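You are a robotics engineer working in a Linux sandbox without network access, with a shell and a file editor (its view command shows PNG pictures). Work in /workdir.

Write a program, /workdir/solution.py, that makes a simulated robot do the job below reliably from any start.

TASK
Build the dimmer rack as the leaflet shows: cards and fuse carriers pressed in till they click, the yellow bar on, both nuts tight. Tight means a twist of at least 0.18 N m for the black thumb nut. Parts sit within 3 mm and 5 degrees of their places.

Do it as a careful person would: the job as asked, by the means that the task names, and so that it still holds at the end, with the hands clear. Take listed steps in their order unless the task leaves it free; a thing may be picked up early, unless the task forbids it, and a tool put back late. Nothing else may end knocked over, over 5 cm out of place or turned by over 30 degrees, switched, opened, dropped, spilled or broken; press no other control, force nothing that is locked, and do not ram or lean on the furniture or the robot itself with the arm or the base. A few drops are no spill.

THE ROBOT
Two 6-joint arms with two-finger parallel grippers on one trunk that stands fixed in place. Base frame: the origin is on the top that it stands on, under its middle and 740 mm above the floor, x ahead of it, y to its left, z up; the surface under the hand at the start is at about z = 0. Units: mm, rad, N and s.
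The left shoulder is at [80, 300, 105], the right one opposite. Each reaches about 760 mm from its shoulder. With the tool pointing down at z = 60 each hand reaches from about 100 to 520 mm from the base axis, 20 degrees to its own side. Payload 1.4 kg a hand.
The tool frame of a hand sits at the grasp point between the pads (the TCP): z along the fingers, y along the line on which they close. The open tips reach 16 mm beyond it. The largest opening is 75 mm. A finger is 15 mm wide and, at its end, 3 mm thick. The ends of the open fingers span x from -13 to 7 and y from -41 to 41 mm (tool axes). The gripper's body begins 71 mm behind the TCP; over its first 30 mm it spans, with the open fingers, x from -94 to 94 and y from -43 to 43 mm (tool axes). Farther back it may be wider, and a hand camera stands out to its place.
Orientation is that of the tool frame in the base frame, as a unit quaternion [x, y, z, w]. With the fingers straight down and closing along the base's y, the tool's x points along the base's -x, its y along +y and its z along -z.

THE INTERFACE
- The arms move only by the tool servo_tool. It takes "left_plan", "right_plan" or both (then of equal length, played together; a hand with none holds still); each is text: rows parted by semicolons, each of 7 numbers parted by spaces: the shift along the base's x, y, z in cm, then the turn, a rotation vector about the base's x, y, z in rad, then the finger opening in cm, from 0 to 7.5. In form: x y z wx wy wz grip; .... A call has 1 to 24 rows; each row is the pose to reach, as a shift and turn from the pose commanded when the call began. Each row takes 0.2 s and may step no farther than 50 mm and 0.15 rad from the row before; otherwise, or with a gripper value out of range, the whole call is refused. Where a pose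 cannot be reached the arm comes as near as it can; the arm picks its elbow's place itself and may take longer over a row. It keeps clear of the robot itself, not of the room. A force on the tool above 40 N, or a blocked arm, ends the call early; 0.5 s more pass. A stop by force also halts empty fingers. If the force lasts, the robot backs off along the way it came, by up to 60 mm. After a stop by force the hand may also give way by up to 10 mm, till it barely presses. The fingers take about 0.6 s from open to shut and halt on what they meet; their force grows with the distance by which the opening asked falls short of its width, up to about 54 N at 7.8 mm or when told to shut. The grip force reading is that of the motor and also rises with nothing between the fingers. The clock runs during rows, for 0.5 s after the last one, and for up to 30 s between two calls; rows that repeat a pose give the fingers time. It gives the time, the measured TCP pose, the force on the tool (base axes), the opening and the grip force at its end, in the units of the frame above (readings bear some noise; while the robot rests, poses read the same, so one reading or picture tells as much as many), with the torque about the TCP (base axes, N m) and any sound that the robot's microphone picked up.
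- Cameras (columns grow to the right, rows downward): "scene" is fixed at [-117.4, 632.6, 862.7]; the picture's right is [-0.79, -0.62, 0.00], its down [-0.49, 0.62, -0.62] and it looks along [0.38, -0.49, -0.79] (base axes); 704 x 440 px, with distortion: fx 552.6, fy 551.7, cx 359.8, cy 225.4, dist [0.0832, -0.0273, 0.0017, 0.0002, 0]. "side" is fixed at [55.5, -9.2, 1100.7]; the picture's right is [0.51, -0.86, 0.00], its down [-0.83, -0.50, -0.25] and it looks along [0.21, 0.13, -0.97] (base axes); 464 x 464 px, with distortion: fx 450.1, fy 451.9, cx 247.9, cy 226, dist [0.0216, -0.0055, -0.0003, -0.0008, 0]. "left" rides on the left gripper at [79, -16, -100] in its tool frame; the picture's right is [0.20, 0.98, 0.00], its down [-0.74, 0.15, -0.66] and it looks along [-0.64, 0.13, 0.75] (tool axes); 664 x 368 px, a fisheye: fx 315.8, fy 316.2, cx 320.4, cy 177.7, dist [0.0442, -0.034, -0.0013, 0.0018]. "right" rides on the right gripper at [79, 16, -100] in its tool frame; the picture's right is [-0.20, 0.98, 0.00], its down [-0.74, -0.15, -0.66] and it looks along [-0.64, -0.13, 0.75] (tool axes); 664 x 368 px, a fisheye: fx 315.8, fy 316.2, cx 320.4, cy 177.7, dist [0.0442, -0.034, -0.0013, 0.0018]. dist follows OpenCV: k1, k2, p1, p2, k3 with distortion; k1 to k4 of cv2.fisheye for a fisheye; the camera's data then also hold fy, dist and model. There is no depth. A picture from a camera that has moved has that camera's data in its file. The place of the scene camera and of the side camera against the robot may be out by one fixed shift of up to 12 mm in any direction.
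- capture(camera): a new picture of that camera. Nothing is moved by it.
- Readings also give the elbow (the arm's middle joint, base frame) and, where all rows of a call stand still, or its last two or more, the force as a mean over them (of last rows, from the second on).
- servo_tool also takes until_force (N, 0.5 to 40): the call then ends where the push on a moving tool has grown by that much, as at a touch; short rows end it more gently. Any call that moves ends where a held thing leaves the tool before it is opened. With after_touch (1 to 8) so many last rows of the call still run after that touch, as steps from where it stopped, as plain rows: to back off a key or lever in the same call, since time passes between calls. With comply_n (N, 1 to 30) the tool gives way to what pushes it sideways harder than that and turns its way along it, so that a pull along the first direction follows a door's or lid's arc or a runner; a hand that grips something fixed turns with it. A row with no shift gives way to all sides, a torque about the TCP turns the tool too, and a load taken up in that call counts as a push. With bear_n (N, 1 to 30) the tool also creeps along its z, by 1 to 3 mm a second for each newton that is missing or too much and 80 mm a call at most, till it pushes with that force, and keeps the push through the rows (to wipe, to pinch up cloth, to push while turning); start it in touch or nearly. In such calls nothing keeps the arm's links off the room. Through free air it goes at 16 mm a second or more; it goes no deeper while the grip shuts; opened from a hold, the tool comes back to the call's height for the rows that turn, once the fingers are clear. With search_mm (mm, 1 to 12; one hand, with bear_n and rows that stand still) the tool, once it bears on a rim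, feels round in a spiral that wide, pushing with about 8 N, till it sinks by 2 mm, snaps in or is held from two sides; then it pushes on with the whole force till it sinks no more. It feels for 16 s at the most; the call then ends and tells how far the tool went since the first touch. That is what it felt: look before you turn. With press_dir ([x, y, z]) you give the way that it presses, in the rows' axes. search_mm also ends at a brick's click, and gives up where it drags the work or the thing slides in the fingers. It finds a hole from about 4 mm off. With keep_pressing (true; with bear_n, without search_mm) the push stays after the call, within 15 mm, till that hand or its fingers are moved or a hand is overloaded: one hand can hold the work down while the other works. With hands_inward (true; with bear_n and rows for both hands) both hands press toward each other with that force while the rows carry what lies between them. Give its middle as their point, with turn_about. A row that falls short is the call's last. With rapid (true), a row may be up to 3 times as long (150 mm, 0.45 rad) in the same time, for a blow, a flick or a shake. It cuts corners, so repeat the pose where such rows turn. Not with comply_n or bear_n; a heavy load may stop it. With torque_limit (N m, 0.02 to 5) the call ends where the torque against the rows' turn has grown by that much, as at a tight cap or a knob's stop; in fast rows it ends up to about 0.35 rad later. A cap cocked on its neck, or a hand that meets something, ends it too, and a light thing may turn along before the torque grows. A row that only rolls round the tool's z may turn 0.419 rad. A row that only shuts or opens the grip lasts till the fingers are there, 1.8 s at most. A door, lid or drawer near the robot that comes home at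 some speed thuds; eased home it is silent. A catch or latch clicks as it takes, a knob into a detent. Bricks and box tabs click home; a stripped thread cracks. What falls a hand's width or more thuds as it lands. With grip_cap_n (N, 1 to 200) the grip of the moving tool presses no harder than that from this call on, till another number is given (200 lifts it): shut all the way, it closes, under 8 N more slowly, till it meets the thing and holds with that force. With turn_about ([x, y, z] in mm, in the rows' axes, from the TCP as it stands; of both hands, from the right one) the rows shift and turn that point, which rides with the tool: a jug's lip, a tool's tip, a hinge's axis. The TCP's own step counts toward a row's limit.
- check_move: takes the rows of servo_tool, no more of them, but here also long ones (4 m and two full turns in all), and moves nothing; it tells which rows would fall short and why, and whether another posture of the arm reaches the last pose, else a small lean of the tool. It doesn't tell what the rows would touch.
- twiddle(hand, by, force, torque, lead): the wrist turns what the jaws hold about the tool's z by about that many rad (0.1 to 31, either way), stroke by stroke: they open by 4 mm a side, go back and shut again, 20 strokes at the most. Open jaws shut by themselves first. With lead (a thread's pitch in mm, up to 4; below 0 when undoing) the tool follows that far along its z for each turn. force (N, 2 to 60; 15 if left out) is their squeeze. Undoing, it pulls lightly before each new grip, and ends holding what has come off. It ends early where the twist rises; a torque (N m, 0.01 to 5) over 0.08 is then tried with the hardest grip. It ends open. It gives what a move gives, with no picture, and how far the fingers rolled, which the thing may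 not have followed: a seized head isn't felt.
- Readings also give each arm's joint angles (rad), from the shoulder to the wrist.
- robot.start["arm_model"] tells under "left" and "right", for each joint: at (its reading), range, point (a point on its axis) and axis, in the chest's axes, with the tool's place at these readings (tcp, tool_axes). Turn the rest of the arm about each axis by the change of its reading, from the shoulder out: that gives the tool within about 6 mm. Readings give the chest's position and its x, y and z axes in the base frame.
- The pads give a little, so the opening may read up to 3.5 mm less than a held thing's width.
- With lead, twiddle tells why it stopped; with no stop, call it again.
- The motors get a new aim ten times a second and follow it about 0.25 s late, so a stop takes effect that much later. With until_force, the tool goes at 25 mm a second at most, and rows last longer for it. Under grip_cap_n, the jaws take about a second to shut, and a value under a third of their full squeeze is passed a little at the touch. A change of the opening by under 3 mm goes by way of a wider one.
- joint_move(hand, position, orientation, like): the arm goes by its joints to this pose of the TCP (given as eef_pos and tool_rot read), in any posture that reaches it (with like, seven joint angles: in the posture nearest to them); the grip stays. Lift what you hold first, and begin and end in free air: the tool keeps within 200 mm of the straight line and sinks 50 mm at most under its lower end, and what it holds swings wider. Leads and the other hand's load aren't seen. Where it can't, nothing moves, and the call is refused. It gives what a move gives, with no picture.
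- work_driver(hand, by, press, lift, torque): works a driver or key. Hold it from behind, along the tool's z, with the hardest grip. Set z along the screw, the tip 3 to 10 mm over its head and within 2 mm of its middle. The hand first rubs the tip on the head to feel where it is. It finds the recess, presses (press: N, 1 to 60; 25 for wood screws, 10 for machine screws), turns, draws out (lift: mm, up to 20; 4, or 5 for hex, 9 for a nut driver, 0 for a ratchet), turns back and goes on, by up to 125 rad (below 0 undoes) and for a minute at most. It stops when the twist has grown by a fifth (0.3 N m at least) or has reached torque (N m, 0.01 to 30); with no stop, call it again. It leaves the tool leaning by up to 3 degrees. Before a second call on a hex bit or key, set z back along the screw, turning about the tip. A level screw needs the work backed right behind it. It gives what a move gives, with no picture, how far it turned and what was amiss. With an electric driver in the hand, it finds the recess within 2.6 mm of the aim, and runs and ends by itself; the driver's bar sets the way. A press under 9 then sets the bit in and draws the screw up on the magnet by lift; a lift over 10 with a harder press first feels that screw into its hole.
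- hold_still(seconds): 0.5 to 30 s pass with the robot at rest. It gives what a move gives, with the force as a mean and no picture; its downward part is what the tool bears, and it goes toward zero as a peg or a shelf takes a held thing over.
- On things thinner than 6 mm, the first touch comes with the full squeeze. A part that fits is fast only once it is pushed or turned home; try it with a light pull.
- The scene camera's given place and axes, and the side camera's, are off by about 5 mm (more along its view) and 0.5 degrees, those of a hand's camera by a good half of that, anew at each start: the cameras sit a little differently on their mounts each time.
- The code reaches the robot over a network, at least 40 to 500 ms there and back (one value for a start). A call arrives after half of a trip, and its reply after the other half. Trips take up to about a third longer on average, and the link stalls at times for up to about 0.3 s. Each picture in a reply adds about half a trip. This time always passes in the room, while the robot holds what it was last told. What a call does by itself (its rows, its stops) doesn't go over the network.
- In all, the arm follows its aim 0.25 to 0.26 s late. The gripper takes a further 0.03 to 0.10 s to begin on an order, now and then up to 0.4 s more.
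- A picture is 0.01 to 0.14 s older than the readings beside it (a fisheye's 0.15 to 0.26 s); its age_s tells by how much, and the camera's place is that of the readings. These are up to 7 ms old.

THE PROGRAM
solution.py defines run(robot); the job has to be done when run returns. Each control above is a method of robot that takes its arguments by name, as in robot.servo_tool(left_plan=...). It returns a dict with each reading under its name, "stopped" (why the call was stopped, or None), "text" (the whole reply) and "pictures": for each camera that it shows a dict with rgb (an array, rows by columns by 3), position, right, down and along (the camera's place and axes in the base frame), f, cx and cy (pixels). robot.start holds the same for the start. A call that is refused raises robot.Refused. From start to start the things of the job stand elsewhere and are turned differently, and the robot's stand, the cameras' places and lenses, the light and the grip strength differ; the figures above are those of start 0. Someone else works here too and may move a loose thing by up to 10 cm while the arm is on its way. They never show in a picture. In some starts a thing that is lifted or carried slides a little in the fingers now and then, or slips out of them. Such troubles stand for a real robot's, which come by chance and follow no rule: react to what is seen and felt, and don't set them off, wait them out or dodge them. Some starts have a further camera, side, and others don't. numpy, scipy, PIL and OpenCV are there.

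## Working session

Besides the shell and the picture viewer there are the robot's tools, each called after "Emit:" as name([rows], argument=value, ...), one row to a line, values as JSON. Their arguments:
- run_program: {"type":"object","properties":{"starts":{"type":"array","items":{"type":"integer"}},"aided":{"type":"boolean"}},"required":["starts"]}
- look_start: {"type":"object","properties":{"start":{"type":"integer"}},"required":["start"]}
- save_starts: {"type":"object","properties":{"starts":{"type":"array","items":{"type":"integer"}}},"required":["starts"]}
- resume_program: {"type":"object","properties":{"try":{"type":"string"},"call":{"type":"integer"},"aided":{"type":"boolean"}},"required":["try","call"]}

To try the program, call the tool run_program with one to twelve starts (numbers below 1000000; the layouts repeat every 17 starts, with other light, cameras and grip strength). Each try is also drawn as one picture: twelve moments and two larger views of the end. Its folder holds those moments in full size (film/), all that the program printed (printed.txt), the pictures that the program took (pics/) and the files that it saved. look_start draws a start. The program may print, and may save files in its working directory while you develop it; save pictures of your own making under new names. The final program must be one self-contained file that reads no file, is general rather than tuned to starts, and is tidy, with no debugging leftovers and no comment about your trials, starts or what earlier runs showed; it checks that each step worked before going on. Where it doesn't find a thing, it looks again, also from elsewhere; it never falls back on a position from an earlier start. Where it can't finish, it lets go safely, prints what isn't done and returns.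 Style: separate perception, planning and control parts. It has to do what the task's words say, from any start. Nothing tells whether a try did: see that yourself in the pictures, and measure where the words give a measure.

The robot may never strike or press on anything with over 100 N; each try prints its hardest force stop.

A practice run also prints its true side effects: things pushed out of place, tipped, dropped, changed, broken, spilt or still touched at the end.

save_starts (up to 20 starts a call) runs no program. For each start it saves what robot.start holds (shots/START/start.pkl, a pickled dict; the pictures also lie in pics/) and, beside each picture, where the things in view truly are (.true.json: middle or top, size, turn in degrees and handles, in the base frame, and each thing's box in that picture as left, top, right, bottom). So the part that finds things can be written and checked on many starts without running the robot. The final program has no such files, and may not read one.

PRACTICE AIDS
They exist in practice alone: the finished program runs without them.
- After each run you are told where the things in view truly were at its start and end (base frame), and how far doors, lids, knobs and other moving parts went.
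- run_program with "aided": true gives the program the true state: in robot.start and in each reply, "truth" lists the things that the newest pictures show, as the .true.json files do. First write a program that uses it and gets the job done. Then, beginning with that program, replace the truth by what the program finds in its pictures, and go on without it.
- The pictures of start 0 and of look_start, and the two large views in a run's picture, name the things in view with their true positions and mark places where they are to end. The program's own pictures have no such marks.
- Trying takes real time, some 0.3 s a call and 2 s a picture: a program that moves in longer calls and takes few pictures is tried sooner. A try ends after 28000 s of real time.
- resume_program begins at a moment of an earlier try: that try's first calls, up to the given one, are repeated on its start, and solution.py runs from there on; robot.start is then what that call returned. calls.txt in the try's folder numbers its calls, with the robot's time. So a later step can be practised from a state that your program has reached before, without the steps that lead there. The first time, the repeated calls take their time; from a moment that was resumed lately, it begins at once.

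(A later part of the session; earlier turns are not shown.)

```bash
cd /workdir; cat src/e_scene.py src/f_plan.py
```

```text
# =====================================================================================
# Perception, part 4: the scene as it is believed to be, and looking at it
# =====================================================================================

BOARD_GUESS = (360.0, 0.0, 0.0)
BENCH_LOW, BENCH_HIGH = np.array([-340.0, -570.0, 6.0]), np.array([215.0, 560.0, 130.0])


class Part:
    """A part, its pose, how firmly that is known (as an information matrix), and how far it has got."""

    def __init__(self, kind, T, information):
        self.kind, self.body, self.T, self.information = kind, SHAPES[kind], T, information
        self.place, self.fast, self.set_aside, self.bad_grips = None, False, False, []


class Scene:
    """The arms, the parts found so far, and room that is kept clear because it hasn't been seen yet."""

    def __init__(self, robot):
        self.rng, self.arms, self.parts = np.random.default_rng(0), {}, []
        self.models = {hand: ArmModel(hand, shift(*-np.array(BOARD_GUESS))) for hand in HANDS}
        for hand in HANDS:
            self.arms[hand] = Arm(robot, hand, self.models[hand], self.arms)
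        self.lens = {hand: Lens(robot.start["pictures"][hand]) for hand in HANDS}
        self.white, self.leaflet, self.unseen, self.masks = {}, [], [], {}

    def holder(self, part):
        return next((arm for arm in self.arms.values() if arm.load is part), None)

    def pose_of(self, part):
        arm = self.holder(part)
        return arm.tool @ arm.hold if arm else part.T

    def middle_of(self, part):
        return apply(self.pose_of(part), part.body.middle)

    def lying(self):
        """The parts that are neither held nor in a place."""
        return [part for part in self.parts if not part.place and not self.holder(part)]

    def loose(self, without=()):
        """The leaflet and the parts, as bodies with poses."""
        return self.leaflet + [(part.body, self.pose_of(part)) for part in self.parts if part not in without]

    def things(self, without=()):
        """All but the arms."""
        return FLOOR + [(STAND, self.models["left"].base)] + self.loose(without)

    def obstacles(self, hand, without=()):
        other = self.arms[other_hand(hand)]
        return (self.things(list(without) + [self.arms[hand].load]) + self.unseen
                + other.model.things(other.q, other.gap))

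    def missing(self):
        return {kind: count - sum(part.kind == kind for part in self.parts) for kind, count in KIT.items()}

    def free_cells(self, hand, gap):
        """How far each cell of a camera's picture is from its border and from its own gripper (0 to 1)."""
        key = (hand, round(gap / 3))
        if key not in self.masks:
            lens, mount = self.lens[hand], self.models[hand].mount
            depth = cast(gripper_things(ORIGIN, gap), mount[:3, 3], lens.cell_rays.reshape(-1, 3) @ mount[:3, :3].T)[0]
            room = ndimage.distance_transform_edt(np.isinf(depth).reshape(lens.cell_used.shape) & lens.cell_used)
            self.masks[key] = np.clip((room - 3) / 16, 0, 1)
        return self.masks[key]

    def snap(self, hand):
        """A new view, placed by the arm's model alone."""
        rgb = np.array(self.arms[hand].picture()["rgb"], np.uint8)
        view = View(rgb, self.lens[hand], hand, {h: (arm.q, arm.gap) for h, arm in self.arms.items()})
        view.white = self.white.get(hand)
        place_view(view, self.models)
        return view

    def look(self, hand):
        """A new view, checked against the fixture; the arm's model learns from it."""
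        view, model = self.snap(hand), self.models[hand]
        share = sight_fixture(view, self.loose(), (8, 5, 3, 2) if len(model.sightings) < 8 else (5, 3, 2))
        if view.sighting:
            log('      look', hand, 'share %.2f' % share, 'off', six(inv(view.camera) @ view.sighting[0]) * [1, 1, 1, 57, 57, 57])  # DEV
            model.sightings.append(sighting_row(view))
            model.refit()
            place_view(view, self.models)
        return view

    def calibrate(self, views):
        """Finds the fixture and first models of the arms from a few views. Tells whether it has."""
        def set_white():
            for hand in HANDS:
                self.white[hand] = board_white([v for v in views if v.hand == hand])
            for view in views:
                view.white = self.white[view.hand]

        set_white()
        search_fixture(views, self.models, self.rng)
        for reaches in ((14, 9, 5, 3), (6, 4, 3, 2)):
            for view in views:
                view.sighting = None
                place_view(view, self.models)
            set_white()
            shares = [sight_fixture(view, [], reaches) for view in views]
            for hand, model in self.models.items():
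                model.sightings = [sighting_row(v) for v in views if v.hand == hand and v.sighting]
                if model.sightings:
                    model.refit()
        for view in views:
            place_view(view, self.models)
        return np.median(shares) > 0.4 and min(len(model.sightings) for model in self.models.values()) >= 2

    def find_missing(self, views, low=BENCH_LOW, high=BENCH_HIGH):
        """Adds the missing parts that the views show within a box."""
        for view in views:
            place_view(view, self.models)
        clues = [Evidence(view, FLOOR) for view in views]
        self.leaflet = self.leaflet or [(LEAFLET, find_leaflet(clues, self.rng))]
        for guess in find_parts(clues, self.missing(), self.loose(), np.maximum(low, BENCH_LOW),
                                np.minimum(high, BENCH_HIGH), self.rng):
            self.parts.append(Part(guess.kind, guess.T, guess.information))
            log('   found', guess.kind, self.middle_of(self.parts[-1]), 'tilt %.0f gain %.2f share %.2f' % (np.degrees(np.arccos(guess.T[2, 2])), guess.gain, guess.share))  # DEV

    def locate(self, part, views, mm=0.7, rad=0.012):
        """Measures a part anew; it is thought to have stayed put within so much.
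        Gives False if the views should show it and don't."""
        T, others, middle, arm = self.pose_of(part), self.loose([part]), part.body.middle, self.holder(part)
        clues = [Evidence(view, FLOOR + others) for view in views]
        if support(part.kind, T[None], clues)[1, 0] < 30:
            log('      hidden', part.kind)  # DEV
            return True
        guess = Guess(part.kind, T, clues, others, loosened(part.information, spring_at(middle, mm, rad)))
        log('      locate', part.kind, 'gain %.2f share %.2f cells %d' % (guess.gain, guess.share, guess.cells), 'by', about(middle) @ six(inv(T) @ guess.T) * [1, 1, 1, 57, 57, 57])  # DEV
        if not guess.sound or guess.share < 0.7:
            steps = self.rng.normal(0, 1, (200, 6)) * np.repeat([4, 0.15], 3)
            starts = T @ shift(*middle) @ small(steps) @ shift(*-middle)
            if arm:
                pads = arm.tool @ shift(z=PAD_Z)
                starts[100:] = pads @ spin(EY, self.rng.normal(0, 0.7, 100)) @ inv(pads) @ starts[100:]
            rivals = [Guess(part.kind, P, clues, others, rest=T if gap_between(P, T)[1] < 0.3 else P)
                      for P in search_poses(part.kind, np.r_[[T], starts], clues, self.rng, not arm)]
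            guess = max(rivals + [guess], key=lambda g: g.merit * (1.15 if g is guess else 1.0))
            log('      again ', part.kind, 'gain %.2f share %.2f cells %d' % (guess.gain, guess.share, guess.cells), 'by', about(middle) @ six(inv(T) @ guess.T) * [1, 1, 1, 57, 57, 57])  # DEV
        if guess.gain < 0.4 or guess.share < 0.35:
            return False
        if part.kind in ROUND:
            guess.T = pose(frame(guess.T[:3, 2], T[:3, 1]), guess.T[:3, 3])
        part.T, part.information = guess.T, guess.information
        if arm:
            arm.hold = inv(arm.tool) @ guess.T
        return True

    def strays(self, view, point):
        """The parts lying near a point that a view doesn't show as it should."""
        near = [part for part in self.lying() if np.linalg.norm(self.middle_of(part) - point) < 130]
        weighed = [support(part.kind, part.T[None], [Evidence(view, FLOOR + self.loose([part]))])[:, 0] for part in near]
        log('      strays', [(part.kind, round(gain / (cells + 10), 2), round(cells)) for part, (gain, cells) in zip(near, weighed)])  # DEV
        return [part for part, (gain, cells) in zip(near, weighed) if cells > 100 and gain < 0.6 * cells]

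    def lying_on(self, part):
        """The parts that would be lifted with this one."""
        points, eye = apply(part.T, SKINS[part.kind][1].points), self.middle_of(part) + 3000 * EZ
        span = np.linalg.norm(points - eye, axis=1)
        return [other for other in self.lying() if other is not part
                and (cast([(other.body, other.T)], eye, unit(points - eye))[0] < span - 1).sum() > 5]


# =====================================================================================
# Planning, part 1: clearance, paths and places to look from
# =====================================================================================

TRAVEL_MARGIN = 18.0
REST = np.array([0.0, -0.62, -0.3, 1.3, 0.0, 0.0])
JOINT_COST = np.array([1.0, 1.0, 0.8, 0.5, 0.5, 0.4])
LINK_BALLS = np.array([(0, 0.62, 42), (0, 0.8, 42), (0, 1.0, 50), (1, 0.2, 46), (1, 0.4, 42), (1, 0.6, 42), (1, 0.8, 42),
                       (1, 1.0, 48), (2, 0.5, 42), (2, 1.0, 38), (3, 1.0, 42)])


def ball_clearance(centres, radii, obstacles, within):
    """The least distance of each row of balls from the obstacles, at most the given bound."""
    best = np.full(len(centres), within, np.float32)
    for group in (radii < 6, radii >= 6):
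        if group.any() and len(centres):
            points, size = np.float32(centres[:, group]), np.float32(radii[group])
            reach = within + size.max()
            low, high = points.min(axis=1) - reach, points.max(axis=1) + reach
            for body, T in obstacles:
                middle = apply(T, body.middle)
                near = np.flatnonzero(np.linalg.norm(middle - np.clip(middle, low, high), axis=1) < body.radius)
                if len(near):
                    local = (points[near] - np.float32(T[:3, 3])) @ np.float32(T[:3, :3])
                    best[near] = np.minimum(best[near], (body.distance(local, reach) - size).min(axis=1))
    return best


def arm_clearance(model, q, balls, obstacles, within=30.0):
    """The same for an arm at some joint readings, with balls that ride on its tool."""
    starts, ends, _, tool = link_ends(model.hand, q + model.bend(q))
    link, share = LINK_BALLS[:, 0].astype(int), LINK_BALLS[:, 1:2]
    centres = np.concatenate([apply(tool, balls[:, :3]), starts[:, link] * (1 - share) + ends[:, link] * share], 1)
    return ball_clearance(apply(model.base, centres), np.r_[balls[:, 3], LINK_BALLS[:, 2]], obstacles, within)


def joint_line(a, b, step=0.035):
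    return np.linspace(a, b, int(np.linalg.norm((b - a) * JOINT_COST) / step) + 2)


def plan_path(model, start, goal, balls, obstacles, rng):
    """Joint readings along a way that keeps clear; near its ends it may be as tight as they are."""
    ends = np.array([start, goal])
    end_room, end_tools = arm_clearance(model, ends, balls, obstacles), model.tool(ends)

    def is_free(a, b):
        line = joint_line(a, b)
        away = [np.add(*np.multiply(gap_between(model.tool(line), T), [[1], [80]])) for T in end_tools]
        needed = np.minimum(TRAVEL_MARGIN, np.min([room - 1.5 + 0.12 * d for room, d in zip(end_room, away)], 0))
        return (arm_clearance(model, line, balls, obstacles, TRAVEL_MARGIN + 1) >= needed).all()

    nodes, known = ends, {}
    for count in (0, 60, 150, 300):
        share = np.clip(rng.uniform(-0.4, 1.4, (count, 1)), 0, 1)
        more = start + share * (goal - start) + rng.uniform(0.1, 1.2, (count, 1)) * (
            rng.normal(0, 0.25, (count, 6)) / JOINT_COST + (0, -0.4, -0.15, 0, 0, 0))
        more = np.clip(more, JOINT_LOW + 0.08, JOINT_HIGH - 0.08)
        more = more[(abs(more[:, 4]) < WRIST_LIMIT) & (model.joints(model.tool(more))[1] > 0.02)] if count else more
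        if len(more):
            nodes = np.r_[nodes, more[arm_clearance(model, more, balls, obstacles) > TRAVEL_MARGIN]]
        for _ in range(80):
            lengths = np.linalg.norm((nodes[:, None] - nodes) * JOINT_COST, axis=2) + 0.1
            for (i, j), free in known.items():
                lengths[i, j] = lengths[j, i] = lengths[i, j] * free
            total, before = dijkstra(lengths, indices=1, return_predecessors=True)
            if not np.isfinite(total[0]):
                break
            route = [0]
            while route[-1] != 1:
                route.append(before[route[-1]])
            for i, j in zip(route, route[1:]):
                if (i, j) not in known:
                    known[i, j] = is_free(nodes[i], nodes[j])
                if not known[i, j]:
                    break
            else:
                return nodes[route]
    return None


class Sight:
    """Points that are to be seen, and how well the views so far pin each of them down."""

    def __init__(self, points, distance, normals=None):
        self.points, self.distance, self.normals = np.asarray(points, float), distance, normals
        self.information = np.tile(np.eye(3) / 4, (len(self.points), 1, 1))

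    def quality(self, cameras, lens, free_cells):
        """How well each camera would show each point if nothing but its own fingers were in the way."""
        seen = apply(inv(cameras), self.points)
        pixels, span = lens.project(seen), np.linalg.norm(seen, axis=-1)
        column, row = np.moveaxis(np.clip(pixels // 2, 0, np.array(free_cells.shape[::-1]) - 1).astype(int), -1, 0)
        rays = (self.points - cameras[:, None, :3, 3]) / span[..., None]
        facing = np.clip(-1.5 * (rays * (EZ if self.normals is None else self.normals)).sum(axis=-1), 0, 1)
        return free_cells[row, column] * facing * np.minimum(self.distance / span, 1.15) ** 2, rays, span

    def unhidden(self, camera, rays, span, things):
        return cast(things, camera[:3, 3], rays)[0] > span - 3

    def gain(self, quality, rays):
        doubt = np.linalg.inv(self.information)
        across = np.trace(doubt, axis1=1, axis2=2) - np.einsum("...pi,pij,...pj->...p", rays, doubt, rays)
        return np.log1p(quality * across).mean(axis=-1)

    def note(self, camera, lens, free_cells, things):
        quality, rays, span = (a[0] for a in self.quality(camera[None], lens, free_cells))
        quality = quality * self.unhidden(camera, rays, span, things)
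        self.information += quality[:, None, None] * (np.eye(3) - rays[:, :, None] * rays[:, None])


def plan_views(model, now, sight, lens, free_cells, balls, obstacles, things, rng):
    """Joint readings from which the camera adds most to the sight, the best first, with their gains."""
    count = 5000
    doubt = np.trace(np.linalg.inv(sight.information), axis1=1, axis2=2)
    aims = sight.points[rng.choice(len(doubt), count, p=doubt / doubt.sum())]
    rays = unit(rng.normal(0, 1, (count, 3)) * (1, 1, 0.5) - 1.1 * EZ)
    clear = lens.cell_rays[(free_cells > 0.9) & (lens.cell_rays[..., 2] > 0.85)]
    turns = frame(rays, rng.normal(0, 1, (count, 3))) @ np.swapaxes(frame(rng.choice(clear, count), EY), 1, 2)
    cameras = pose(turns, aims - rays * sight.distance * rng.uniform(0.85, 1.5, (count, 1)))
    q, margin = model.joints(cameras @ inv(model.mount))
    usable = np.flatnonzero((margin > 0.07) & (abs(q[:, 0]) < 1.7) & (rays[:, 2] < -0.1))[:500]
    q, cameras = q[usable], cameras[usable]
    if not len(q):
        return []
    free = np.flatnonzero(arm_clearance(model, q, balls, obstacles, TRAVEL_MARGIN + 1) > TRAVEL_MARGIN)
    q, cameras = q[free], cameras[free]
    quality, rays, span = sight.quality(cameras, lens, free_cells)
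    handy = 1 / (1 + 0.08 * np.linalg.norm((q - now) * JOINT_COST, axis=1))
    ranked = []
    for k in np.argsort(-sight.gain(quality, rays) * handy)[:20]:
        gain = sight.gain(quality[k] * sight.unhidden(cameras[k], rays[k], span[k], things), rays[k])
        ranked.append((gain * handy[k], q[k]))
    return sorted(ranked, key=lambda pair: -pair[0])
```

```bash
cd /workdir; cat src/f_plan2.py src/g_control.py
```

```text
# =====================================================================================
# Planning, part 2: grips, and ways to change the grip on the way to a part's place
# =====================================================================================

BACK_OFF, FINGER_PLAY, LIFT, NUT_WIDTH = 45.0, 16.0, 40.0, 26.0
HANDOVER_COST, LAY_COST, DEAD_END = 1.5, 2.0, 10.0


def fan(low, high, step=10):
    return np.radians(np.arange(low, high + 1, step))


def backed(distances):
    return pose(p=np.multiply.outer(distances, -EZ))


def grip_sites(kind):
    """Where the fingers may close: middle, line of closing, width, way in, angles off that way,
    how far the tips pass the middle, cost, and whether the part can be fitted in this grip."""
    if kind == "fuse carrier":
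        return [((0, 0, 31), EY, 16.0, -EZ, fan(0, 180, 7.5), (2, 4.5, 7), 0.0, True),
                ((0, 0, 12), EY, 7.0, -EZ, fan(60, 180, 15), (3, 5), 0.8, False)]
    if kind == "nut":
        return [((0, 0, 10), EY, NUT_WIDTH, -EZ, fan(0, 15, 7.5), (4, 6), 0.0, True),
                ((0, 0, 10), EY, NUT_WIDTH, -EZ, fan(30, 180, 15), (3, 5.5), 0.2, False)]
    if kind == "bar":
        return ([((0, y, 5), EX, 14.0, -EZ, fan(-50, 50), (0, 2.5), abs(y) / 40, True) for y in (-30, -15, 0, 15, 30)]
                + [((0, y, 5), EZ, 10.0, EX, fan(-180, 150, 30), (3,), 1.0, False) for y in (-30, 30)])
    sites = [(HANDLE + x * EX, EY, 2 * HANDLE_HALF[1], -EZ, fan(-90, 90), (2, 4, 6, 9), abs(x) / 40, True)
             for x in (-8, 0, 8)]
    sites.append((HANDLE, EX, 2 * HANDLE_HALF[0], -EZ, fan(-90, 90), (3, 6, 9), 0.6, True))
    for side in (1, -1):
        sites += [((x, 7 * side, 79), EZ, 2.0, -side * EY, fan(-45, 45, 15), (1, 3.5), 0.6, False)
                  for x in (-42, -26, 45)]
        sites += [((43 * side, 0, z), EY, 2.0, -side * EX, fan(-60, 60, 15), (4, 10), 0.7, False)
                  for z in (20, 40, 60)]
    return sites + [((x, 0, 15), EY, 2.0, EZ, fan(-45, 45, 15), (5,), 0.9, False) for x in (24, 40)]


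class Grips:
    """Grips on a kind of part: the tool's pose in the part's axes, width, cost, and fitness for the last step."""

    def __init__(self, kind, T, width, cost, fits):
        self.kind, self.T, self.width, self.cost, self.fits = kind, T, width, cost, fits
        turns = {"bar": 2, "fuse carrier": 24, "nut": 24}.get(kind, 1)
        self.symmetry = spin(EZ, np.arange(turns) * 2 * math.pi / turns)

    @classmethod
    def of(cls, kind):
        """All grips in which the gripper can come in without touching the part."""
        rows = []
        for middle, line, width, way, angles, depths, cost, fits in grip_sites(kind):
            for angle in angles:
                z = rot(line * angle) @ way
                rows += [(pose(frame(z, side * line), middle + (depth - REACH) * z), width,
                          cost + 0.06 * (max(depths) - depth), fits and abs(angle) < 1.2)
                         for depth in depths for side in (1, -1)]
        T, width, cost, fits = (np.array(column) for column in zip(*rows))
        free = np.ones(len(T), bool)
        for value in np.unique(width):
            for play, backs in ((2.5, (-3, 0)), (FINGER_PLAY, (-3, 0, 8, 16, 30))):
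                balls, tools = gripper_balls(None, value + play), T[width == value] @ backed(backs)[:, None]
                room = SHAPES[kind].distance(apply(tools, balls[:, :3])) - balls[:, 3]
                free[width == value] &= room.min(axis=(0, 2)) > 0.5
        return cls(kind, T[free], width[free], cost[free], fits[free])

    def shunning(self, bad):
        """These grips, at a higher cost for those that are like one of the given ones."""
        cost = self.cost
        for T in bad:
            distance, angle = gap_between(self.symmetry[:, None] @ self.T, T)
            cost = cost + 1.5 * (distance / 15 + angle / 0.4 < 1).any(axis=0)
        return Grips(self.kind, self.T, self.width, cost, self.fits)

    def plus(self, T, width, fits):
        """These grips and, last, one that a hand has now."""
        return Grips(self.kind, np.r_[self.T, [T]], np.r_[self.width, width], np.r_[self.cost, 0], np.r_[self.fits, fits])


GRIPS = {kind: Grips.of(kind) for kind in SHAPES}
OUTLINES = {kind: np.r_[skins[0].points[::2], SHAPES[kind].edge[::3]] for kind, skins in SKINS.items()}


def load_balls(kind, hold):
    return np.c_[apply(hold, OUTLINES[kind]), np.zeros(len(OUTLINES[kind]))]


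def strain(margin):
    """The cost of working near a joint's end."""
    return np.where(margin > 0.025, 1.5 * np.exp(-np.maximum(margin, 0) / 0.12), np.inf)


def squeeze(room):
    """The cost of working near an obstacle."""
    return np.where(room > 0.8, 2.0 * np.exp(-np.maximum(room, 0) / 3.0), np.inf)


class Choices:
    """The grips that an arm can have on a part at some poses, coming in along the fingers or from above with it.
    For each, the cheapest first: number of the grip and of the pose, the tool's pose, and the cost."""

    def __init__(self, model, grips, poses, costs, obstacles, place_costs=0.0,
                 rise=LIFT, back=BACK_OFF, play=FINGER_PLAY):
        usable = np.flatnonzero(np.isfinite(costs))
        tools = poses[:, None, None] @ grips.symmetry[:: 1 if len(poses) == 1 else 3][:, None] @ grips.T[usable]
        place, _, grip = (index.ravel() for index in np.indices(tools.shape[:3]))
        tools, grip = tools.reshape(-1, 4, 4), usable[grip]
        balls = gripper_balls(None, 10.0)[::5]
        aloft = (tools[:, 2, :3] @ balls[:, :3].T + tools[:, 2, 3:] - balls[:, 3]).min(axis=1) > 0
        tools, grip, place = tools[aloft], grip[aloft], place[aloft]
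        ways = np.concatenate([tools @ backed(np.linspace(0, back, 4))[:, None],
                               [moved(tools, rise * share * EZ) for share in (0.5, 1)]])
        cost = (costs[grip] + np.broadcast_to(place_costs, len(poses))[place]
                + strain(model.joints(ways[[0, 3, 5]])[1].min(axis=0)))
        order = np.lexsort((cost, place))
        rank = np.arange(len(order)) - np.searchsorted(place[order], place[order])
        order = order[(rank < 1200 / len(poses)) & np.isfinite(cost[order])]
        for width in np.unique(grips.width[grip[order]]):
            some, balls = order[grips.width[grip[order]] == width], gripper_balls(model.hand, width + play)
            room = np.full(len(some), 15.0)
            for way, extra in zip(ways, (0, 0, back / 25, back / 12, 0, 2)):
                live = room > 0.8
                room[live] = np.minimum(room[live], arm_clearance(
                    model, model.joints(way[some[live]])[0], balls, obstacles, 15.0) - extra)
            cost[some] += squeeze(room)
        order = order[np.isfinite(cost[order])]
        order = order[np.argsort(cost[order])]
        self.grip, self.tool, self.cost = grip[order], tools[order], cost[order]
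        self.by_grip, self.by_place = np.full(len(costs), np.inf), np.full(len(poses), np.inf)
        np.minimum.at(self.by_grip, self.grip, self.cost)
        np.minimum.at(self.by_place, place[order], self.cost)

    def tool_for(self, grip):
        return self.tool[np.argmax(self.grip == grip)]


def cheapest(costs, count):
    """The numbers of a spread of the lowest costs."""
    order = np.argsort(costs)[:min(np.isfinite(costs).sum(), 5 * count)]
    return order[np.unique((np.linspace(0, 1, count) ** 1.5 * (len(order) - 1)).astype(int))] if len(order) else order


# How far back and how much wider than the part the taker's fingers are, then the giver's.
HANDOVER_STAGES = ([(0, -1.0, 0, -1.0)] + [(back, FINGER_PLAY, 0, -1.0) for back in (0, 20, BACK_OFF)]
                   + [(0, -1.0, back, FINGER_PLAY) for back in (0, 20, BACK_OFF)])


def crossing_grips(grips, taker, give_costs, take_costs):
    """Pairs of grips that two hands can have at once: cost, both grips, and the taker's pose from the giver's."""
    symmetry, pairs = grips.symmetry[::3] if grips.kind in ROUND else grips.symmetry, []
    for give in cheapest(give_costs, 30):
        takes = cheapest(take_costs, 24)
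        relative = (inv(grips.T[give]) @ symmetry[:, None] @ grips.T[takes]).reshape(-1, 4, 4)
        takes, room = np.tile(takes, len(symmetry)), np.full(len(relative), 25.0)
        for width in np.unique(grips.width[takes]):
            for back, play, away, given in HANDOVER_STAGES:
                some, balls = (grips.width[takes] == width) & (room > 3), gripper_balls(taker, width + play)
                things = gripper_things(backed(away), grips.width[give] + given) + [(CAMERA_ARM, backed(away))]
                room[some] = np.minimum(room[some], ball_clearance(
                    apply(relative[some] @ backed(back), balls[:, :3]), balls[:, 3], things, 25.0))
        costs = give_costs[give] + take_costs[takes] + squeeze(room / 4)
        pairs += [(cost, give, take, X) for cost, take, X in zip(costs, takes, relative) if np.isfinite(cost)]
    return sorted(pairs, key=lambda pair: pair[0])


def find_handover(models, giver, grips, give_costs, take_costs, obstacles, rng):
    """Where one hand passes a part to the other: cost, both grips and both tool poses. None if nowhere."""
    taker, options = other_hand(giver), []
    tools = models[giver].tool(rng.uniform(JOINT_LOW + 0.25, JOINT_HIGH - 0.25, (25000, 6)) * (0.7, 1, 1, 1, 0.85, 1))
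    middle = (models[giver].base[:3, 3] + models[taker].base[:3, 3]) / 2 + (290, 0, 255)
    tools = tools[(abs(tools[:, :3, 3] - middle) < (120, 190, 75)).all(axis=1)]
    ends = backed((0, BACK_OFF))[:, None]
    own = strain(models[giver].joints(tools @ ends)[1].min(axis=0))
    for cost, give, take, X in crossing_grips(grips, taker, give_costs, take_costs)[:120]:
        total = cost + own + strain(models[taker].joints(tools @ X @ ends)[1].min(axis=0))
        options += [(total[k], give, take, tools[k], tools[k] @ X) for k in np.argsort(total)[:5]
                    if np.isfinite(total[k])]
    for option in sorted(options, key=lambda option: option[0])[:150]:
        _, give, take, give_tool, take_tool = option
        give_q, take_q = (models[hand].joints(T @ ends[:, 0])[0] for hand, T in ((giver, give_tool), (taker, take_tool)))
        balls = np.r_[gripper_balls(giver, 20.0), load_balls(grips.kind, inv(grips.T[give]))]
        links = models[giver].things(give_q[0], 0.0)[4:]
        if (arm_clearance(models[giver], give_q, balls, obstacles + models[taker].things(take_q[0], 0.0)[4:]).min() > 25
                and arm_clearance(models[taker], take_q, gripper_balls(taker, 40.0), obstacles + links).min() > 25):
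            return option
    return None


RESTING_TURNS = {"power card": (89,), "control card": (81.4,), "triac card": (87,),
                 "fuse carrier": (90,), "nut": (0,), "bar": (0,)}


def resting_poses(kind, obstacles, rng):
    """Poses in which a part can be laid down, with room around it and wholly on the board or on the mat."""
    body, count = SHAPES[kind], 1500
    turns = axis_turn(2, rng.uniform(0, 2 * math.pi, count)) @ axis_turn(
        0, np.radians(rng.choice(RESTING_TURNS[kind], count)))
    poses = pose(turns, rng.uniform((-260, -480, 0), (130, 480, 0), (count, 3))) @ shift(*-body.middle)
    points = apply(poses, OUTLINES[kind][::3]) * (1, 1, 0)
    level = np.ptp(np.c_[above_floor(points * (1.05, 1.02, 0)), above_floor(points * (0.95, 0.98, 0))], axis=1) == 0
    roomy = ball_clearance(points + 22 * EZ, np.zeros(points.shape[1]), obstacles, 14.0) > 12
    return moved(poses, -above_floor(apply(poses, body.corners)).min(axis=1)[:, None] * EZ)[level & roomy][:120]


class Route:
    """How a part gets on: the hand and grip that it starts with, and what that hand does with it next
    ("fit", "lay" or "pass") at which tool pose. For a pass, the other hand's grip and tool pose."""

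    def __init__(self, cost, hand, grips, grip, action, tool, take=None, take_tool=None):
        self.cost, self.hand, self.grips, self.grip = cost, hand, grips, grip
        self.action, self.tool, self.take, self.take_tool = action, tool, take, take_tool


def plan_route(models, grips, starts, place, obstacles, rng, aside):
    """The cheapest route from grips that the hands can start with (their costs) to a part's place, or only aside
    to where it can be taken up later. None if there is no route."""
    def direct(action, ends, extra):
        totals = {hand: starts[hand] + ends[hand].by_grip + extra for hand in HANDS}
        return [Route(total.min(), hand, grips, total.argmin(), action, ends[hand].tool_for(total.argmin()))
                for hand, total in totals.items() if np.isfinite(total.min())]

    def passed(ends, extra):
        found = {hand: find_handover(models, hand, grips, starts[hand], ends[other_hand(hand)].by_grip, obstacles, rng)
                 for hand in HANDS if np.isfinite(starts[hand].min() + ends[other_hand(hand)].by_grip.min())}
        return [Route(f[0] + extra, hand, grips, f[1], "pass", f[3], f[2], f[4]) for hand, f in found.items() if f]

    def good(bound):
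        return any(route.cost < bound for route in routes)

    if not any(np.isfinite(costs.min()) for costs in starts.values()):
        return None
    fits = {hand: Choices(models[hand], grips, place.T[None], np.where(grips.fits, grips.cost, np.inf), obstacles,
                          0.0, place.rise, place.back, place.play) for hand in HANDS}
    routes = [] if aside else direct("fit", fits, 0.0)
    if not aside and not good(HANDOVER_COST + 1.2):
        routes += passed(fits, HANDOVER_COST)
    stations = [] if good(LAY_COST + 2.5) else resting_poses(grips.kind, obstacles, rng)
    if len(stations):
        worth = np.full(len(stations), DEAD_END)
        for hand in HANDS:
            onward = np.minimum(fits[hand].by_grip, grips.cost + HANDOVER_COST + fits[other_hand(hand)].by_grip.min() + 1)
            worth = np.minimum(worth, Choices(models[hand], grips, stations, onward, obstacles).by_place)
        for costs in ({h: np.where(np.isfinite(starts[h]), 0, np.inf) for h in HANDS}, dict.fromkeys(HANDS, grips.cost)):
            lays = {hand: Choices(models[hand], grips, stations, costs[hand], obstacles, worth) for hand in HANDS}
            routes += direct("lay", lays, LAY_COST)
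            if good(DEAD_END):
                break
        else:
            routes += passed(lays, LAY_COST + HANDOVER_COST)
    return min(routes, key=lambda route: route.cost, default=None)


def plan_strokes(models, place, obstacles):
    """The longest turn, clockwise from above, that a hand can give a nut on its stud:
    the hand and its tool's poses along that turn, for the nut screwed home."""
    turns, heights, options = spin(EZ, -np.arange(0, 3 * math.pi, 0.1)), (0.0, place.rest + 6), []
    for hand, model in models.items():
        for lean in fan(-15, 15, 3.75):
            z = rot(lean * EY) @ -EZ
            tools = place.T @ turns @ pose(frame(z, EY), 10 * EZ + (4.5 - REACH) * z)
            q, margin = model.joints(np.array([moved(tools, height * EZ) for height in heights]))
            free = margin.min(axis=0) > 0.05
            free[free] = arm_clearance(model, q[0, free], gripper_balls(hand, NUT_WIDTH + FINGER_PLAY), obstacles) > 2
            runs = ndimage.label(free)[0]
            for run in range(1, runs.max() + 1):
                rows = np.flatnonzero(runs == run)
                rows = rows[max(len(rows) - 32, 0) // 2:][:32]
                worth = len(rows) - 6 * abs(lean) - 2 * strain(margin[:, rows]).mean()
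                options.append((worth, hand, tools[rows]))
    if not options or max(option[0] for option in options) < 5:
        raise Trouble("no hand can turn %s" % place.name)
    return max(options, key=lambda option: option[0])[1:]


# =====================================================================================
# Control: rows for the arms, in true poses
# =====================================================================================

ROW_MM, ROW_RAD, ROWS_A_CALL, EMPTY_GAP = 44.0, 0.13, 24, 0.6
STIFFNESS = np.array([80.0, 80.0, 80.0, 10.0, 10.0, 10.0])
STICTION = np.radians([0.25, 0.4, 0.45, -0.45, 0.45, 0.45])


class Trouble(Exception):
    """A step has not worked. If things may not be as they are thought to be, it tells around which point."""

    def __init__(self, text, near=None):
        super().__init__(text)
        self.near = near


class Arm:
    """One arm: its last readings, what it was told last, and what it holds."""

    def __init__(self, robot, hand, model, arms):
        self.robot, self.hand, self.model, self.arms = robot, hand, model, arms
        self.opening, self.offsets, self.clicks = FULL_OPENING, [np.zeros(3)], 0
        self.load = self.hold = self.held_by = None
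        self.take(robot.start)
        self.aim = self.read

    def take(self, reply):
        R = Rotation.from_quat(reply[self.hand + "_tool_rot"]).as_matrix()
        self.raw, self.gap = pose(R, reply[self.hand + "_eef_pos"]), reply[self.hand + "_finger_gap"]
        self.force = np.array(reply.get(self.hand + "_mean force", reply[self.hand + "_force"]))
        self.torque = np.array(reply[self.hand + "_ft_torque"])

    @property
    def read(self):
        return moved(self.raw, -np.mean(self.offsets[-4:], axis=0))

    @property
    def q(self):
        return inverse(self.hand, self.read)[0]

    @property
    def tool(self):
        return self.model.tool(self.q)

    @property
    def aimed_q(self):
        return inverse(self.hand, self.aim)[0]

    @property
    def aimed_tool(self):
        return self.model.tool(self.aimed_q)

    def picture(self):
        """Takes a picture; the camera's place in it is a finer reading of the hand than the usual one."""
        picture = self.robot.capture(camera=self.hand)["pictures"][self.hand]
        axes = Rotation.from_matrix(np.array([picture[key] for key in ("right", "down", "along")]).T).as_matrix()
        read = pose(axes, picture["position"]) @ inv(MOUNT[self.hand])
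        offset = self.raw[:3, 3] - read[:3, 3]
        if np.linalg.norm(offset) < 4:
            self.offsets.append(offset)
        self.raw = moved(read, np.mean(self.offsets[-4:], axis=0))
        return picture

    def send(self, rows, **options):
        """Plays rows of joint readings. Gives the reason why the arm was stopped, or None."""
        for first in range(0, len(rows), ROWS_A_CALL):
            poses = forward(self.hand, np.array(rows[first:first + ROWS_A_CALL]))
            numbers = np.c_[(poses[:, :3, 3] - self.aim[:3, 3]) / 10, rotvec(poses[:, :3, :3] @ self.aim[:3, :3].T),
                            np.full(len(poses), self.opening / 10)]
            plan = ";".join(" ".join("%.4f" % value for value in row) for row in numbers)
            reply = self.robot.servo_tool(**{self.hand + "_plan": plan}, **options)
            for arm in self.arms.values():
                arm.take(reply)
            self.clicks += any(sound in str(reply.get("heard")) for sound in ("snap", "click"))
            self.aim = self.read if reply["stopped"] else poses[-1]
            if self.load and self.gap < EMPTY_GAP:
                part, self.load = self.load, None
                part.T = self.tool @ self.hold
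                raise Trouble("the %s has slipped out" % part.kind, self.tool[:3, 3])
            if reply["stopped"]:
                return reply["stopped"]
        return None

    def follow(self, path, pace=1.0, rest=1, **options):
        """Goes through joint readings, easing in and out; pace is a share of the highest usual speed."""
        path = np.concatenate([joint_line(a, b, 0.01) for a, b in zip(np.r_[[self.aimed_q], path], path)])
        poses = forward(self.hand, path)
        distance, angle = gap_between(poses[:-1], poses[1:])
        way = np.r_[0, np.cumsum(np.maximum(distance / ROW_MM, angle / ROW_RAD) / pace + 1e-9)]
        count = int(way[-1]) + 2
        steps = np.minimum(np.minimum(np.arange(count), np.arange(count)[::-1]) + 1, 2.0)
        marks = np.r_[np.cumsum(steps) / steps.sum(), np.ones(rest)] * way[-1]
        return self.send(np.stack([np.interp(marks, way, q) for q in path.T], 1), **options)

    def joints(self, poses):
        q, margin = self.model.joints(poses)
        if np.min(margin) < -0.02:
            raise Trouble("the %s hand can't reach that far" % self.hand)
        return np.clip(q, JOINT_LOW + 0.004, JOINT_HIGH - 0.004)

    def line(self, T, speed=100.0, **options):
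        """Takes the tool straight to a true pose, at so many mm a second."""
        return self.follow(self.joints(blend(self.aimed_tool, T, np.linspace(0, 1, 9)[1:])),
                           0.2 * speed / ROW_MM, **options)

    def settle(self, T, tolerance=1.0, tries=3):
        """Makes up for the joints' friction till the tool rests at a true pose, or touches something."""
        for _ in range(tries):
            distance, angle = gap_between(self.tool, T)
            log('         settle', self.tool[:3, 3] - T[:3, 3])  # DEV
            if distance < tolerance and angle < 0.012 * tolerance or np.linalg.norm(self.force) > 3.5:
                break
            self.aim = self.read
            self.line(T, 40.0)

    def centre(self, T):
        """Goes to a true pose nearby and shakes the joints' friction off, so that they rest where they are told to."""
        q, start = self.joints(T), self.aimed_q
        steps = int(np.abs(q - start).max() / 0.02) + 1
        rows = np.r_[np.linspace(start, q, steps + 1)[1:], q + np.outer(1.7 * (-0.8) ** np.arange(8), STICTION), [q]]
        self.send(np.clip(rows, JOINT_LOW + 0.004, JOINT_HIGH - 0.004))
        log('         centre', self.tool[:3, 3] - T[:3, 3], np.degrees(rotvec(self.tool[:3, :3] @ T[:3, :3].T)))  # DEV
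        if np.linalg.norm(self.force) < 3.5:
            self.aim = blend(self.aim, self.read, 0.7)

    def stir(self, tool, depth, radius, rock):
        """Sinks to some depth below a true pose in small circles, rocking about the upright by so much a mm."""
        rows = np.arange(ROWS_A_CALL)
        height = np.interp(rows, [0, 3, 12, 23], [3, 0, -0.7 * depth, -depth])
        reach = np.interp(rows, [0, 3, 16, 19, 23], [1.5, 2, radius, radius, 0.5])
        turns = axis_turn(2, rock * reach * np.sin(0.65 * rows + 1))
        shifts = np.c_[reach * np.cos(rows * math.pi / 3), reach * np.sin(rows * math.pi / 3), height]
        return self.send(self.joints(pose(turns @ tool[:3, :3], tool[:3, 3] + shifts)))

    def push(self, force):
        """Bears straight down on what the fingertips touch, by straining each joint just as much as that takes."""
        points, axes, tool = arm_chain(self.hand, self.q)
        pivots = np.r_[[ARM_BASE[self.hand]], points, points[3:]]
        give = (np.cross(apply(tool, PAD_Z * EZ) - pivots, -force / 1000 * EZ) * axes).sum(axis=1) / STIFFNESS
        q = np.clip(self.q + give, JOINT_LOW + 0.004, JOINT_HIGH - 0.004)
        return self.follow([q], 0.2, rest=3)

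    def grip(self, opening, **options):
        self.opening = float(np.clip(opening, 0, FULL_OPENING))
        return self.send([self.aimed_q] * 2, **options)
```

```bash
cd /workdir; cat src/h_job.py src/i_handle.py
```

```text
# =====================================================================================
# The job, part 1: getting about and looking
# =====================================================================================


def slab(top):
    return [(Body([box((-330, 420), (-700, 700), (-10, top), ANY, traced=False)]), ORIGIN)]


def bench_points(x, y, step):
    points = np.array([(a, b, 15.0) for a in np.arange(*x, step) for b in np.arange(*y, step)])
    return points[FIXTURE.distance(points + 25 * EZ) > 5]


class Looker:
    """Moves the arms through free air and keeps the scene up to date."""

    def __init__(self, robot):
        self.scene = Scene(robot)
        self.arms, self.rng = self.scene.arms, self.scene.rng

    def balls(self, arm):
        balls = gripper_balls(arm.hand, round(max(arm.gap, arm.opening)))
        return np.r_[balls, load_balls(arm.load.kind, arm.hold)] if arm.load else balls

    def travel(self, arm, goal, opening=None):
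        """Takes an arm to joint readings; the other one makes way if it has to and can."""
        other, arm.opening = self.arms[other_hand(arm.hand)], arm.opening if opening is None else opening
        obstacles = self.scene.obstacles(arm.hand)
        if not other.load and arm_clearance(arm.model, joint_line(arm.aimed_q, goal), self.balls(arm),
                                            other.model.things(other.q, other.gap), 50.0)[-1] < 45:
            self.park(other)
            obstacles = self.scene.obstacles(arm.hand)
        path = plan_path(arm.model, arm.aimed_q, goal, self.balls(arm), obstacles, self.rng)
        if path is None:
            raise Trouble("there is no free way for the %s arm" % arm.hand)
        if arm.follow(path, 0.7 if arm.load else 1.0, rest=2):
            raise Trouble("the %s arm was stopped on its way" % arm.hand, arm.tool[:3, 3])

    def travel_to(self, arm, tool, opening=None):
        self.travel(arm, arm.model.joints(tool)[0], opening)

    def park(self, arm):
        if np.abs(arm.aimed_q - REST).max() > 0.1:
            path = plan_path(arm.model, arm.aimed_q, REST, self.balls(arm), self.scene.obstacles(arm.hand), self.rng)
            if path is None or arm.follow(path):
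                raise Trouble("the %s arm can't draw back" % arm.hand)

    def free_arms(self):
        return [arm for arm in self.arms.values() if not arm.load]

    def view_options(self, arm, sight):
        scene = self.scene
        obstacles = scene.obstacles(arm.hand)
        return plan_views(arm.model, arm.q, sight, scene.lens[arm.hand], scene.free_cells(arm.hand, FULL_OPENING),
                          gripper_balls(arm.hand, FULL_OPENING), obstacles,
                          [t for t in obstacles if not any(t is u for u in scene.unseen)], self.rng)

    def note(self, sight, view):
        sight.note(view.camera, view.lens, self.scene.free_cells(view.hand, view.stances[view.hand][1]),
                   self.scene.things() + view.robot_parts[3:])

    def gather(self, sight, count, arms, take=None):
        """Takes so many views of a sight, each from where it adds most."""
        views = []
        for _ in range(count):
            options = sorted(((gain, arm.hand, q) for arm in arms for gain, q in self.view_options(arm, sight)[:3]),
                             key=lambda option: -option[0])
            for _, hand, q in options[:3]:
                try:
                    self.travel(self.arms[hand], q, FULL_OPENING)
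                except Trouble:
                    continue
                views.append((take or self.scene.look)(hand))
                self.note(sight, views[-1])
                break
        return views

    def survey(self):
        """Finds the fixture from high up, then the parts from nearer by."""
        scene, views = self.scene, []
        for arm in self.arms.values():
            arm.follow([REST])
        scene.unseen = slab(175) + [(Body([box((170, 900), (-700, 700), (0, 300), ANY, traced=False),
                                          box((-900, 900), (-900, -470), (0, 900), ANY, traced=False)]), ORIGIN)]
        for _ in range(3):
            for arm, side in zip(self.arms.values(), (1, -1)):
                sight = Sight(bench_points((-170, 171), (-250, 451), 40.0) * (1, side, 1), 380.0)
                views += self.gather(sight, 3, [arm], scene.snap)
                self.park(arm)
            if scene.calibrate(views):
                break
        else:
            raise Trouble("the kitting board isn't to be seen")
        scene.unseen = slab(125) + [(LEAFLET, shift(265, y)) for y in (-110, 90)]
        sight = Sight(bench_points((-300, 201), (-540, 521), 30.0), 300.0)
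        for view in views:
            self.note(sight, view)
        for arm in self.arms.values():
            views += self.gather(sight, 6, [arm])
            self.park(arm)
            sight_fingers([view for view in views if view.hand == arm.hand], arm.model)
            arm.model.refit()
        scene.find_missing(views)
        scene.unseen = []

    def search(self, kind, near=None):
        """Looks for missing parts till one of a kind is found: near a place first, then all over the bench."""
        scene, arms = self.scene, self.free_arms()
        scene.unseen, wanted = slab(125), scene.missing()[kind]
        boxes = [(BENCH_LOW, BENCH_HIGH, 8)] * 2
        if near is not None:
            boxes.insert(0, (near - (150, 150, 400), near + (150, 150, 400), 4))
        try:
            for low, high, count in boxes:
                low, high = np.maximum(low, BENCH_LOW), np.minimum(high, BENCH_HIGH)
                sight = Sight(bench_points((low[0], high[0]), (low[1], high[1]), 30.0), 280.0)
                scene.find_missing(self.gather(sight, count, arms), low, high)
                if scene.missing()[kind] < wanted:
                    return
        finally:
            scene.unseen = []
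        raise Trouble("a %s is nowhere to be seen" % kind)

    def review(self, point):
        """Looks at the parts around a point from several sides, and searches for those that are gone."""
        scene = self.scene
        parts = [part for part in scene.parts if not part.place
                 and np.linalg.norm((scene.middle_of(part) - point)[:2]) < 140]
        if parts:
            skins = [apply(scene.pose_of(part), SKINS[part.kind][0].points) for part in parts]
            points = np.concatenate([skin[::len(skin) // 20 + 1] for skin in skins])
            scene.unseen = slab(125)
            views = self.gather(Sight(points, 240.0), 3, self.free_arms())
            scene.unseen = []
            gone = [part for part in parts if not scene.locate(part, views, 3.0, 0.1) and not scene.holder(part)]
            scene.parts = [part for part in scene.parts if part not in gone]
            for part in gone:
                if scene.missing()[part.kind]:
                    self.search(part.kind, scene.middle_of(part))

    def watch(self, arm, place):
        """Takes a view with the free hand of what the working hand's camera sees least well:
        the lower end of the held part and the fixture around its place."""
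        scene, helper = self.scene, self.arms[other_hand(arm.hand)]
        skin, T = SKINS[arm.load.kind][0], scene.pose_of(arm.load)
        low = np.flatnonzero((skin.points[:, 2] < 40) & (abs(skin.normals[:, 2]) < 0.5))[::3]
        away = np.linalg.norm(FIXTURE.edge - apply(place.T, place.rim * EZ), axis=1)
        around = self.rng.choice(np.argsort(away)[:400], len(low) // 2 + 1)
        sight = Sight(np.r_[apply(T, skin.points[low]), FIXTURE.edge[around]], 200.0,
                      np.r_[skin.normals[low] @ T[:3, :3].T, unit(FIXTURE.sides[around].sum(axis=1))])
        sight.note(arm.tool @ arm.model.mount, scene.lens[arm.hand], scene.free_cells(arm.hand, arm.gap), [])
        scene.unseen = [(body, moved(B, -drop * EZ)) for body, B in arm.model.things(arm.q, arm.gap)
                        for drop in (place.rise / 2, place.rise)]
        views = self.gather(sight, 1, [helper])
        if not views:
            self.park(helper)
        scene.unseen = []
        return [view for view in views if view.sighting]


# =====================================================================================
# The job, part 2: handling the parts
# =====================================================================================


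def squared(hold, grip):
    """A part's pose in the hand once the pads have centred and aligned it."""
    line, middle = hold[:3, :3] @ grip[:3, 1], apply(hold, apply(grip, PAD_Z * EZ))
    return shift(*middle * (1, 0, 1)) @ pose(rot(np.cross(line, EY))) @ shift(*-middle) @ hold


def hold_information(hold, slide, twist):
    """How firmly a held part's pose is known, if it may have slid and twisted so much between the pads."""
    to_tool = shift(z=-PAD_Z) @ hold
    lever = np.array([six(to_tool @ small(1e-3 * row) @ inv(to_tool)) for row in np.eye(6)]).T / 1e-3
    return lever.T @ np.diag(np.array([slide, 0.7, slide, 0.02, twist, 0.02]) ** -2.0) @ lever


def lift_for(part):
    """How far a part has to be lifted to be free."""
    x, y, z = min(apply(part.T, part.body.corners), key=lambda corner: corner[2])
    return RACK_TOP + 8 - z if abs(x - SLOT_X) < 52 and abs(y) < 80 and z < RACK_TOP - 10 else LIFT


def gap_suits(gap, width):
    return max(width - 4.5, EMPTY_GAP) < gap < width + 2.5


class Handler(Looker):
    """Picks parts up, passes them from hand to hand and lays them down."""

    def route_for(self, part, place, aside=False):
        scene, arm, grips = self.scene, self.scene.holder(part), GRIPS[part.kind].shunning(part.bad_grips)
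        obstacles = scene.things([part])
        if arm:
            grips = grips.plus(inv(arm.hold), *arm.held_by)
            starts = {hand: np.r_[np.full(len(grips.T) - 1, np.inf), 0 if hand == arm.hand else np.inf] for hand in HANDS}
        else:
            picks = {hand: Choices(scene.models[hand], grips, part.T[None], grips.cost, obstacles, rise=lift_for(part))
                     for hand in HANDS}
            starts = {hand: picks[hand].by_grip for hand in HANDS}
        route = plan_route(scene.models, grips, starts, place, obstacles, self.rng, aside)
        if route:
            route.part, route.place = part, place
            route.pick = None if arm else picks[route.hand].tool_for(route.grip)
        return route

    def approach(self, arm, part, tool, width):
        """Brings the open fingers round a part that lies about or that the other hand holds."""
        scene, planned = self.scene, self.scene.middle_of(part)
        G = inv(scene.pose_of(part)) @ tool
        self.travel_to(arm, tool @ backed(BACK_OFF), width + FINGER_PLAY)
        view = scene.look(arm.hand)
        if not scene.locate(part, [view], 1.0, 0.02) or np.linalg.norm(scene.middle_of(part) - planned) > 6:
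            raise Trouble("the %s isn't where it was" % part.kind, planned)
        for other in [] if scene.holder(part) else scene.strays(view, planned):
            if other is not part and not scene.locate(other, [view], 3.0, 0.1):
                raise Trouble("the %s isn't where it was" % other.kind, scene.middle_of(other))
        tool = scene.pose_of(part) @ G
        arm.line(tool @ backed(REACH + 6), 80.0, until_force=12)
        arm.settle(tool @ backed(REACH + 6), 1.5)
        met = arm.line(tool, 25.0, until_force=12)
        if not met:
            arm.settle(tool, 1.0)
        return not met

    def take(self, arm, part, tool, grips, grip):
        scene, width, giver = self.scene, grips.width[grip], self.scene.holder(part)
        G = inv(scene.pose_of(part)) @ tool
        arrived = self.approach(arm, part, tool, width)
        hold = squared(inv(arm.tool) @ scene.pose_of(part), G)
        if arrived:
            arm.grip(0.0)
        log('      gripped', part.kind, 'width', width, 'gap', arm.gap, 'off', six(inv(scene.pose_of(part) @ G) @ arm.tool) * [1, 1, 1, 57, 57, 57])  # DEV
        if not arrived or not gap_suits(arm.gap, width):
            part.bad_grips.append(G)
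            arm.grip(max(width + FINGER_PLAY, arm.gap + 8 * arrived))
            arm.line(arm.tool @ backed(BACK_OFF), 60.0)
            raise Trouble("the fingers didn't get the %s" % part.kind, scene.middle_of(part))
        if giver:
            giver.load = None
        arm.load, arm.hold, arm.held_by = part, hold, (width, grips.fits[grip])
        if giver:
            self.draw_back(giver, FINGER_PLAY, BACK_OFF)
        else:
            arm.line(moved(arm.aimed_tool, lift_for(part) * EZ), 50.0)
        self.check_hold(arm)

    def check_hold(self, arm, views=None, slide=1.5, twist=0.05):
        """Measures how the part sits between the pads."""
        part = arm.load
        if not gap_suits(arm.gap, arm.held_by[0]):
            arm.held_by = (round(arm.gap), False)
        part.information = hold_information(arm.hold, slide, twist)
        if not self.scene.locate(part, views or [self.scene.look(arm.hand)], 0.2, 0.003):
            raise Trouble("the %s doesn't sit in the hand as it did" % part.kind, self.scene.middle_of(part))

    def draw_back(self, arm, play, back):
        arm.grip(arm.held_by[0] + play)
        arm.line(arm.aimed_tool @ backed(back), 60.0)

    def let_go(self, arm, play, back):
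        part = arm.load
        part.T, arm.load = self.scene.pose_of(part), None
        self.draw_back(arm, play, back)

    def carry(self, arm, tool, look=lambda: None):
        """Takes a held part to where it is with the tool at a pose, and makes sure that it hasn't slid far."""
        hold = arm.hold
        self.travel_to(arm, tool)
        self.check_hold(arm, look(), 3.0, 0.1)
        distance, angle = gap_between(inv(hold), inv(arm.hold))
        if distance > 5 or angle > 0.12:
            raise Trouble("the %s has slid in the fingers" % arm.load.kind)

    def pass_over(self, route):
        giver, taker = self.arms[route.hand], self.arms[other_hand(route.hand)]
        G = route.grips.T[route.grip] @ inv(route.tool) @ route.take_tool
        self.carry(giver, route.tool)
        self.take(taker, route.part, self.scene.pose_of(route.part) @ G, route.grips, route.take)

    def lay(self, route):
        arm, part = self.arms[route.hand], route.part
        T = route.tool @ arm.hold
        self.carry(arm, moved(route.tool, LIFT * EZ))
        arm.line(moved(T, 6 * EZ) @ inv(arm.hold), 60.0, until_force=8)
        arm.settle(moved(T, 6 * EZ) @ inv(arm.hold), 1.5)
        arm.line(moved(T, -0.5 * EZ) @ inv(arm.hold), 15.0, until_force=8)
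        self.let_go(arm, FINGER_PLAY, BACK_OFF)
        part.set_aside = True
        if not self.scene.locate(part, [self.scene.look(arm.hand)], 2.0, 0.05):
            raise Trouble("the %s hasn't stayed where it was laid" % part.kind, self.scene.middle_of(part))
```

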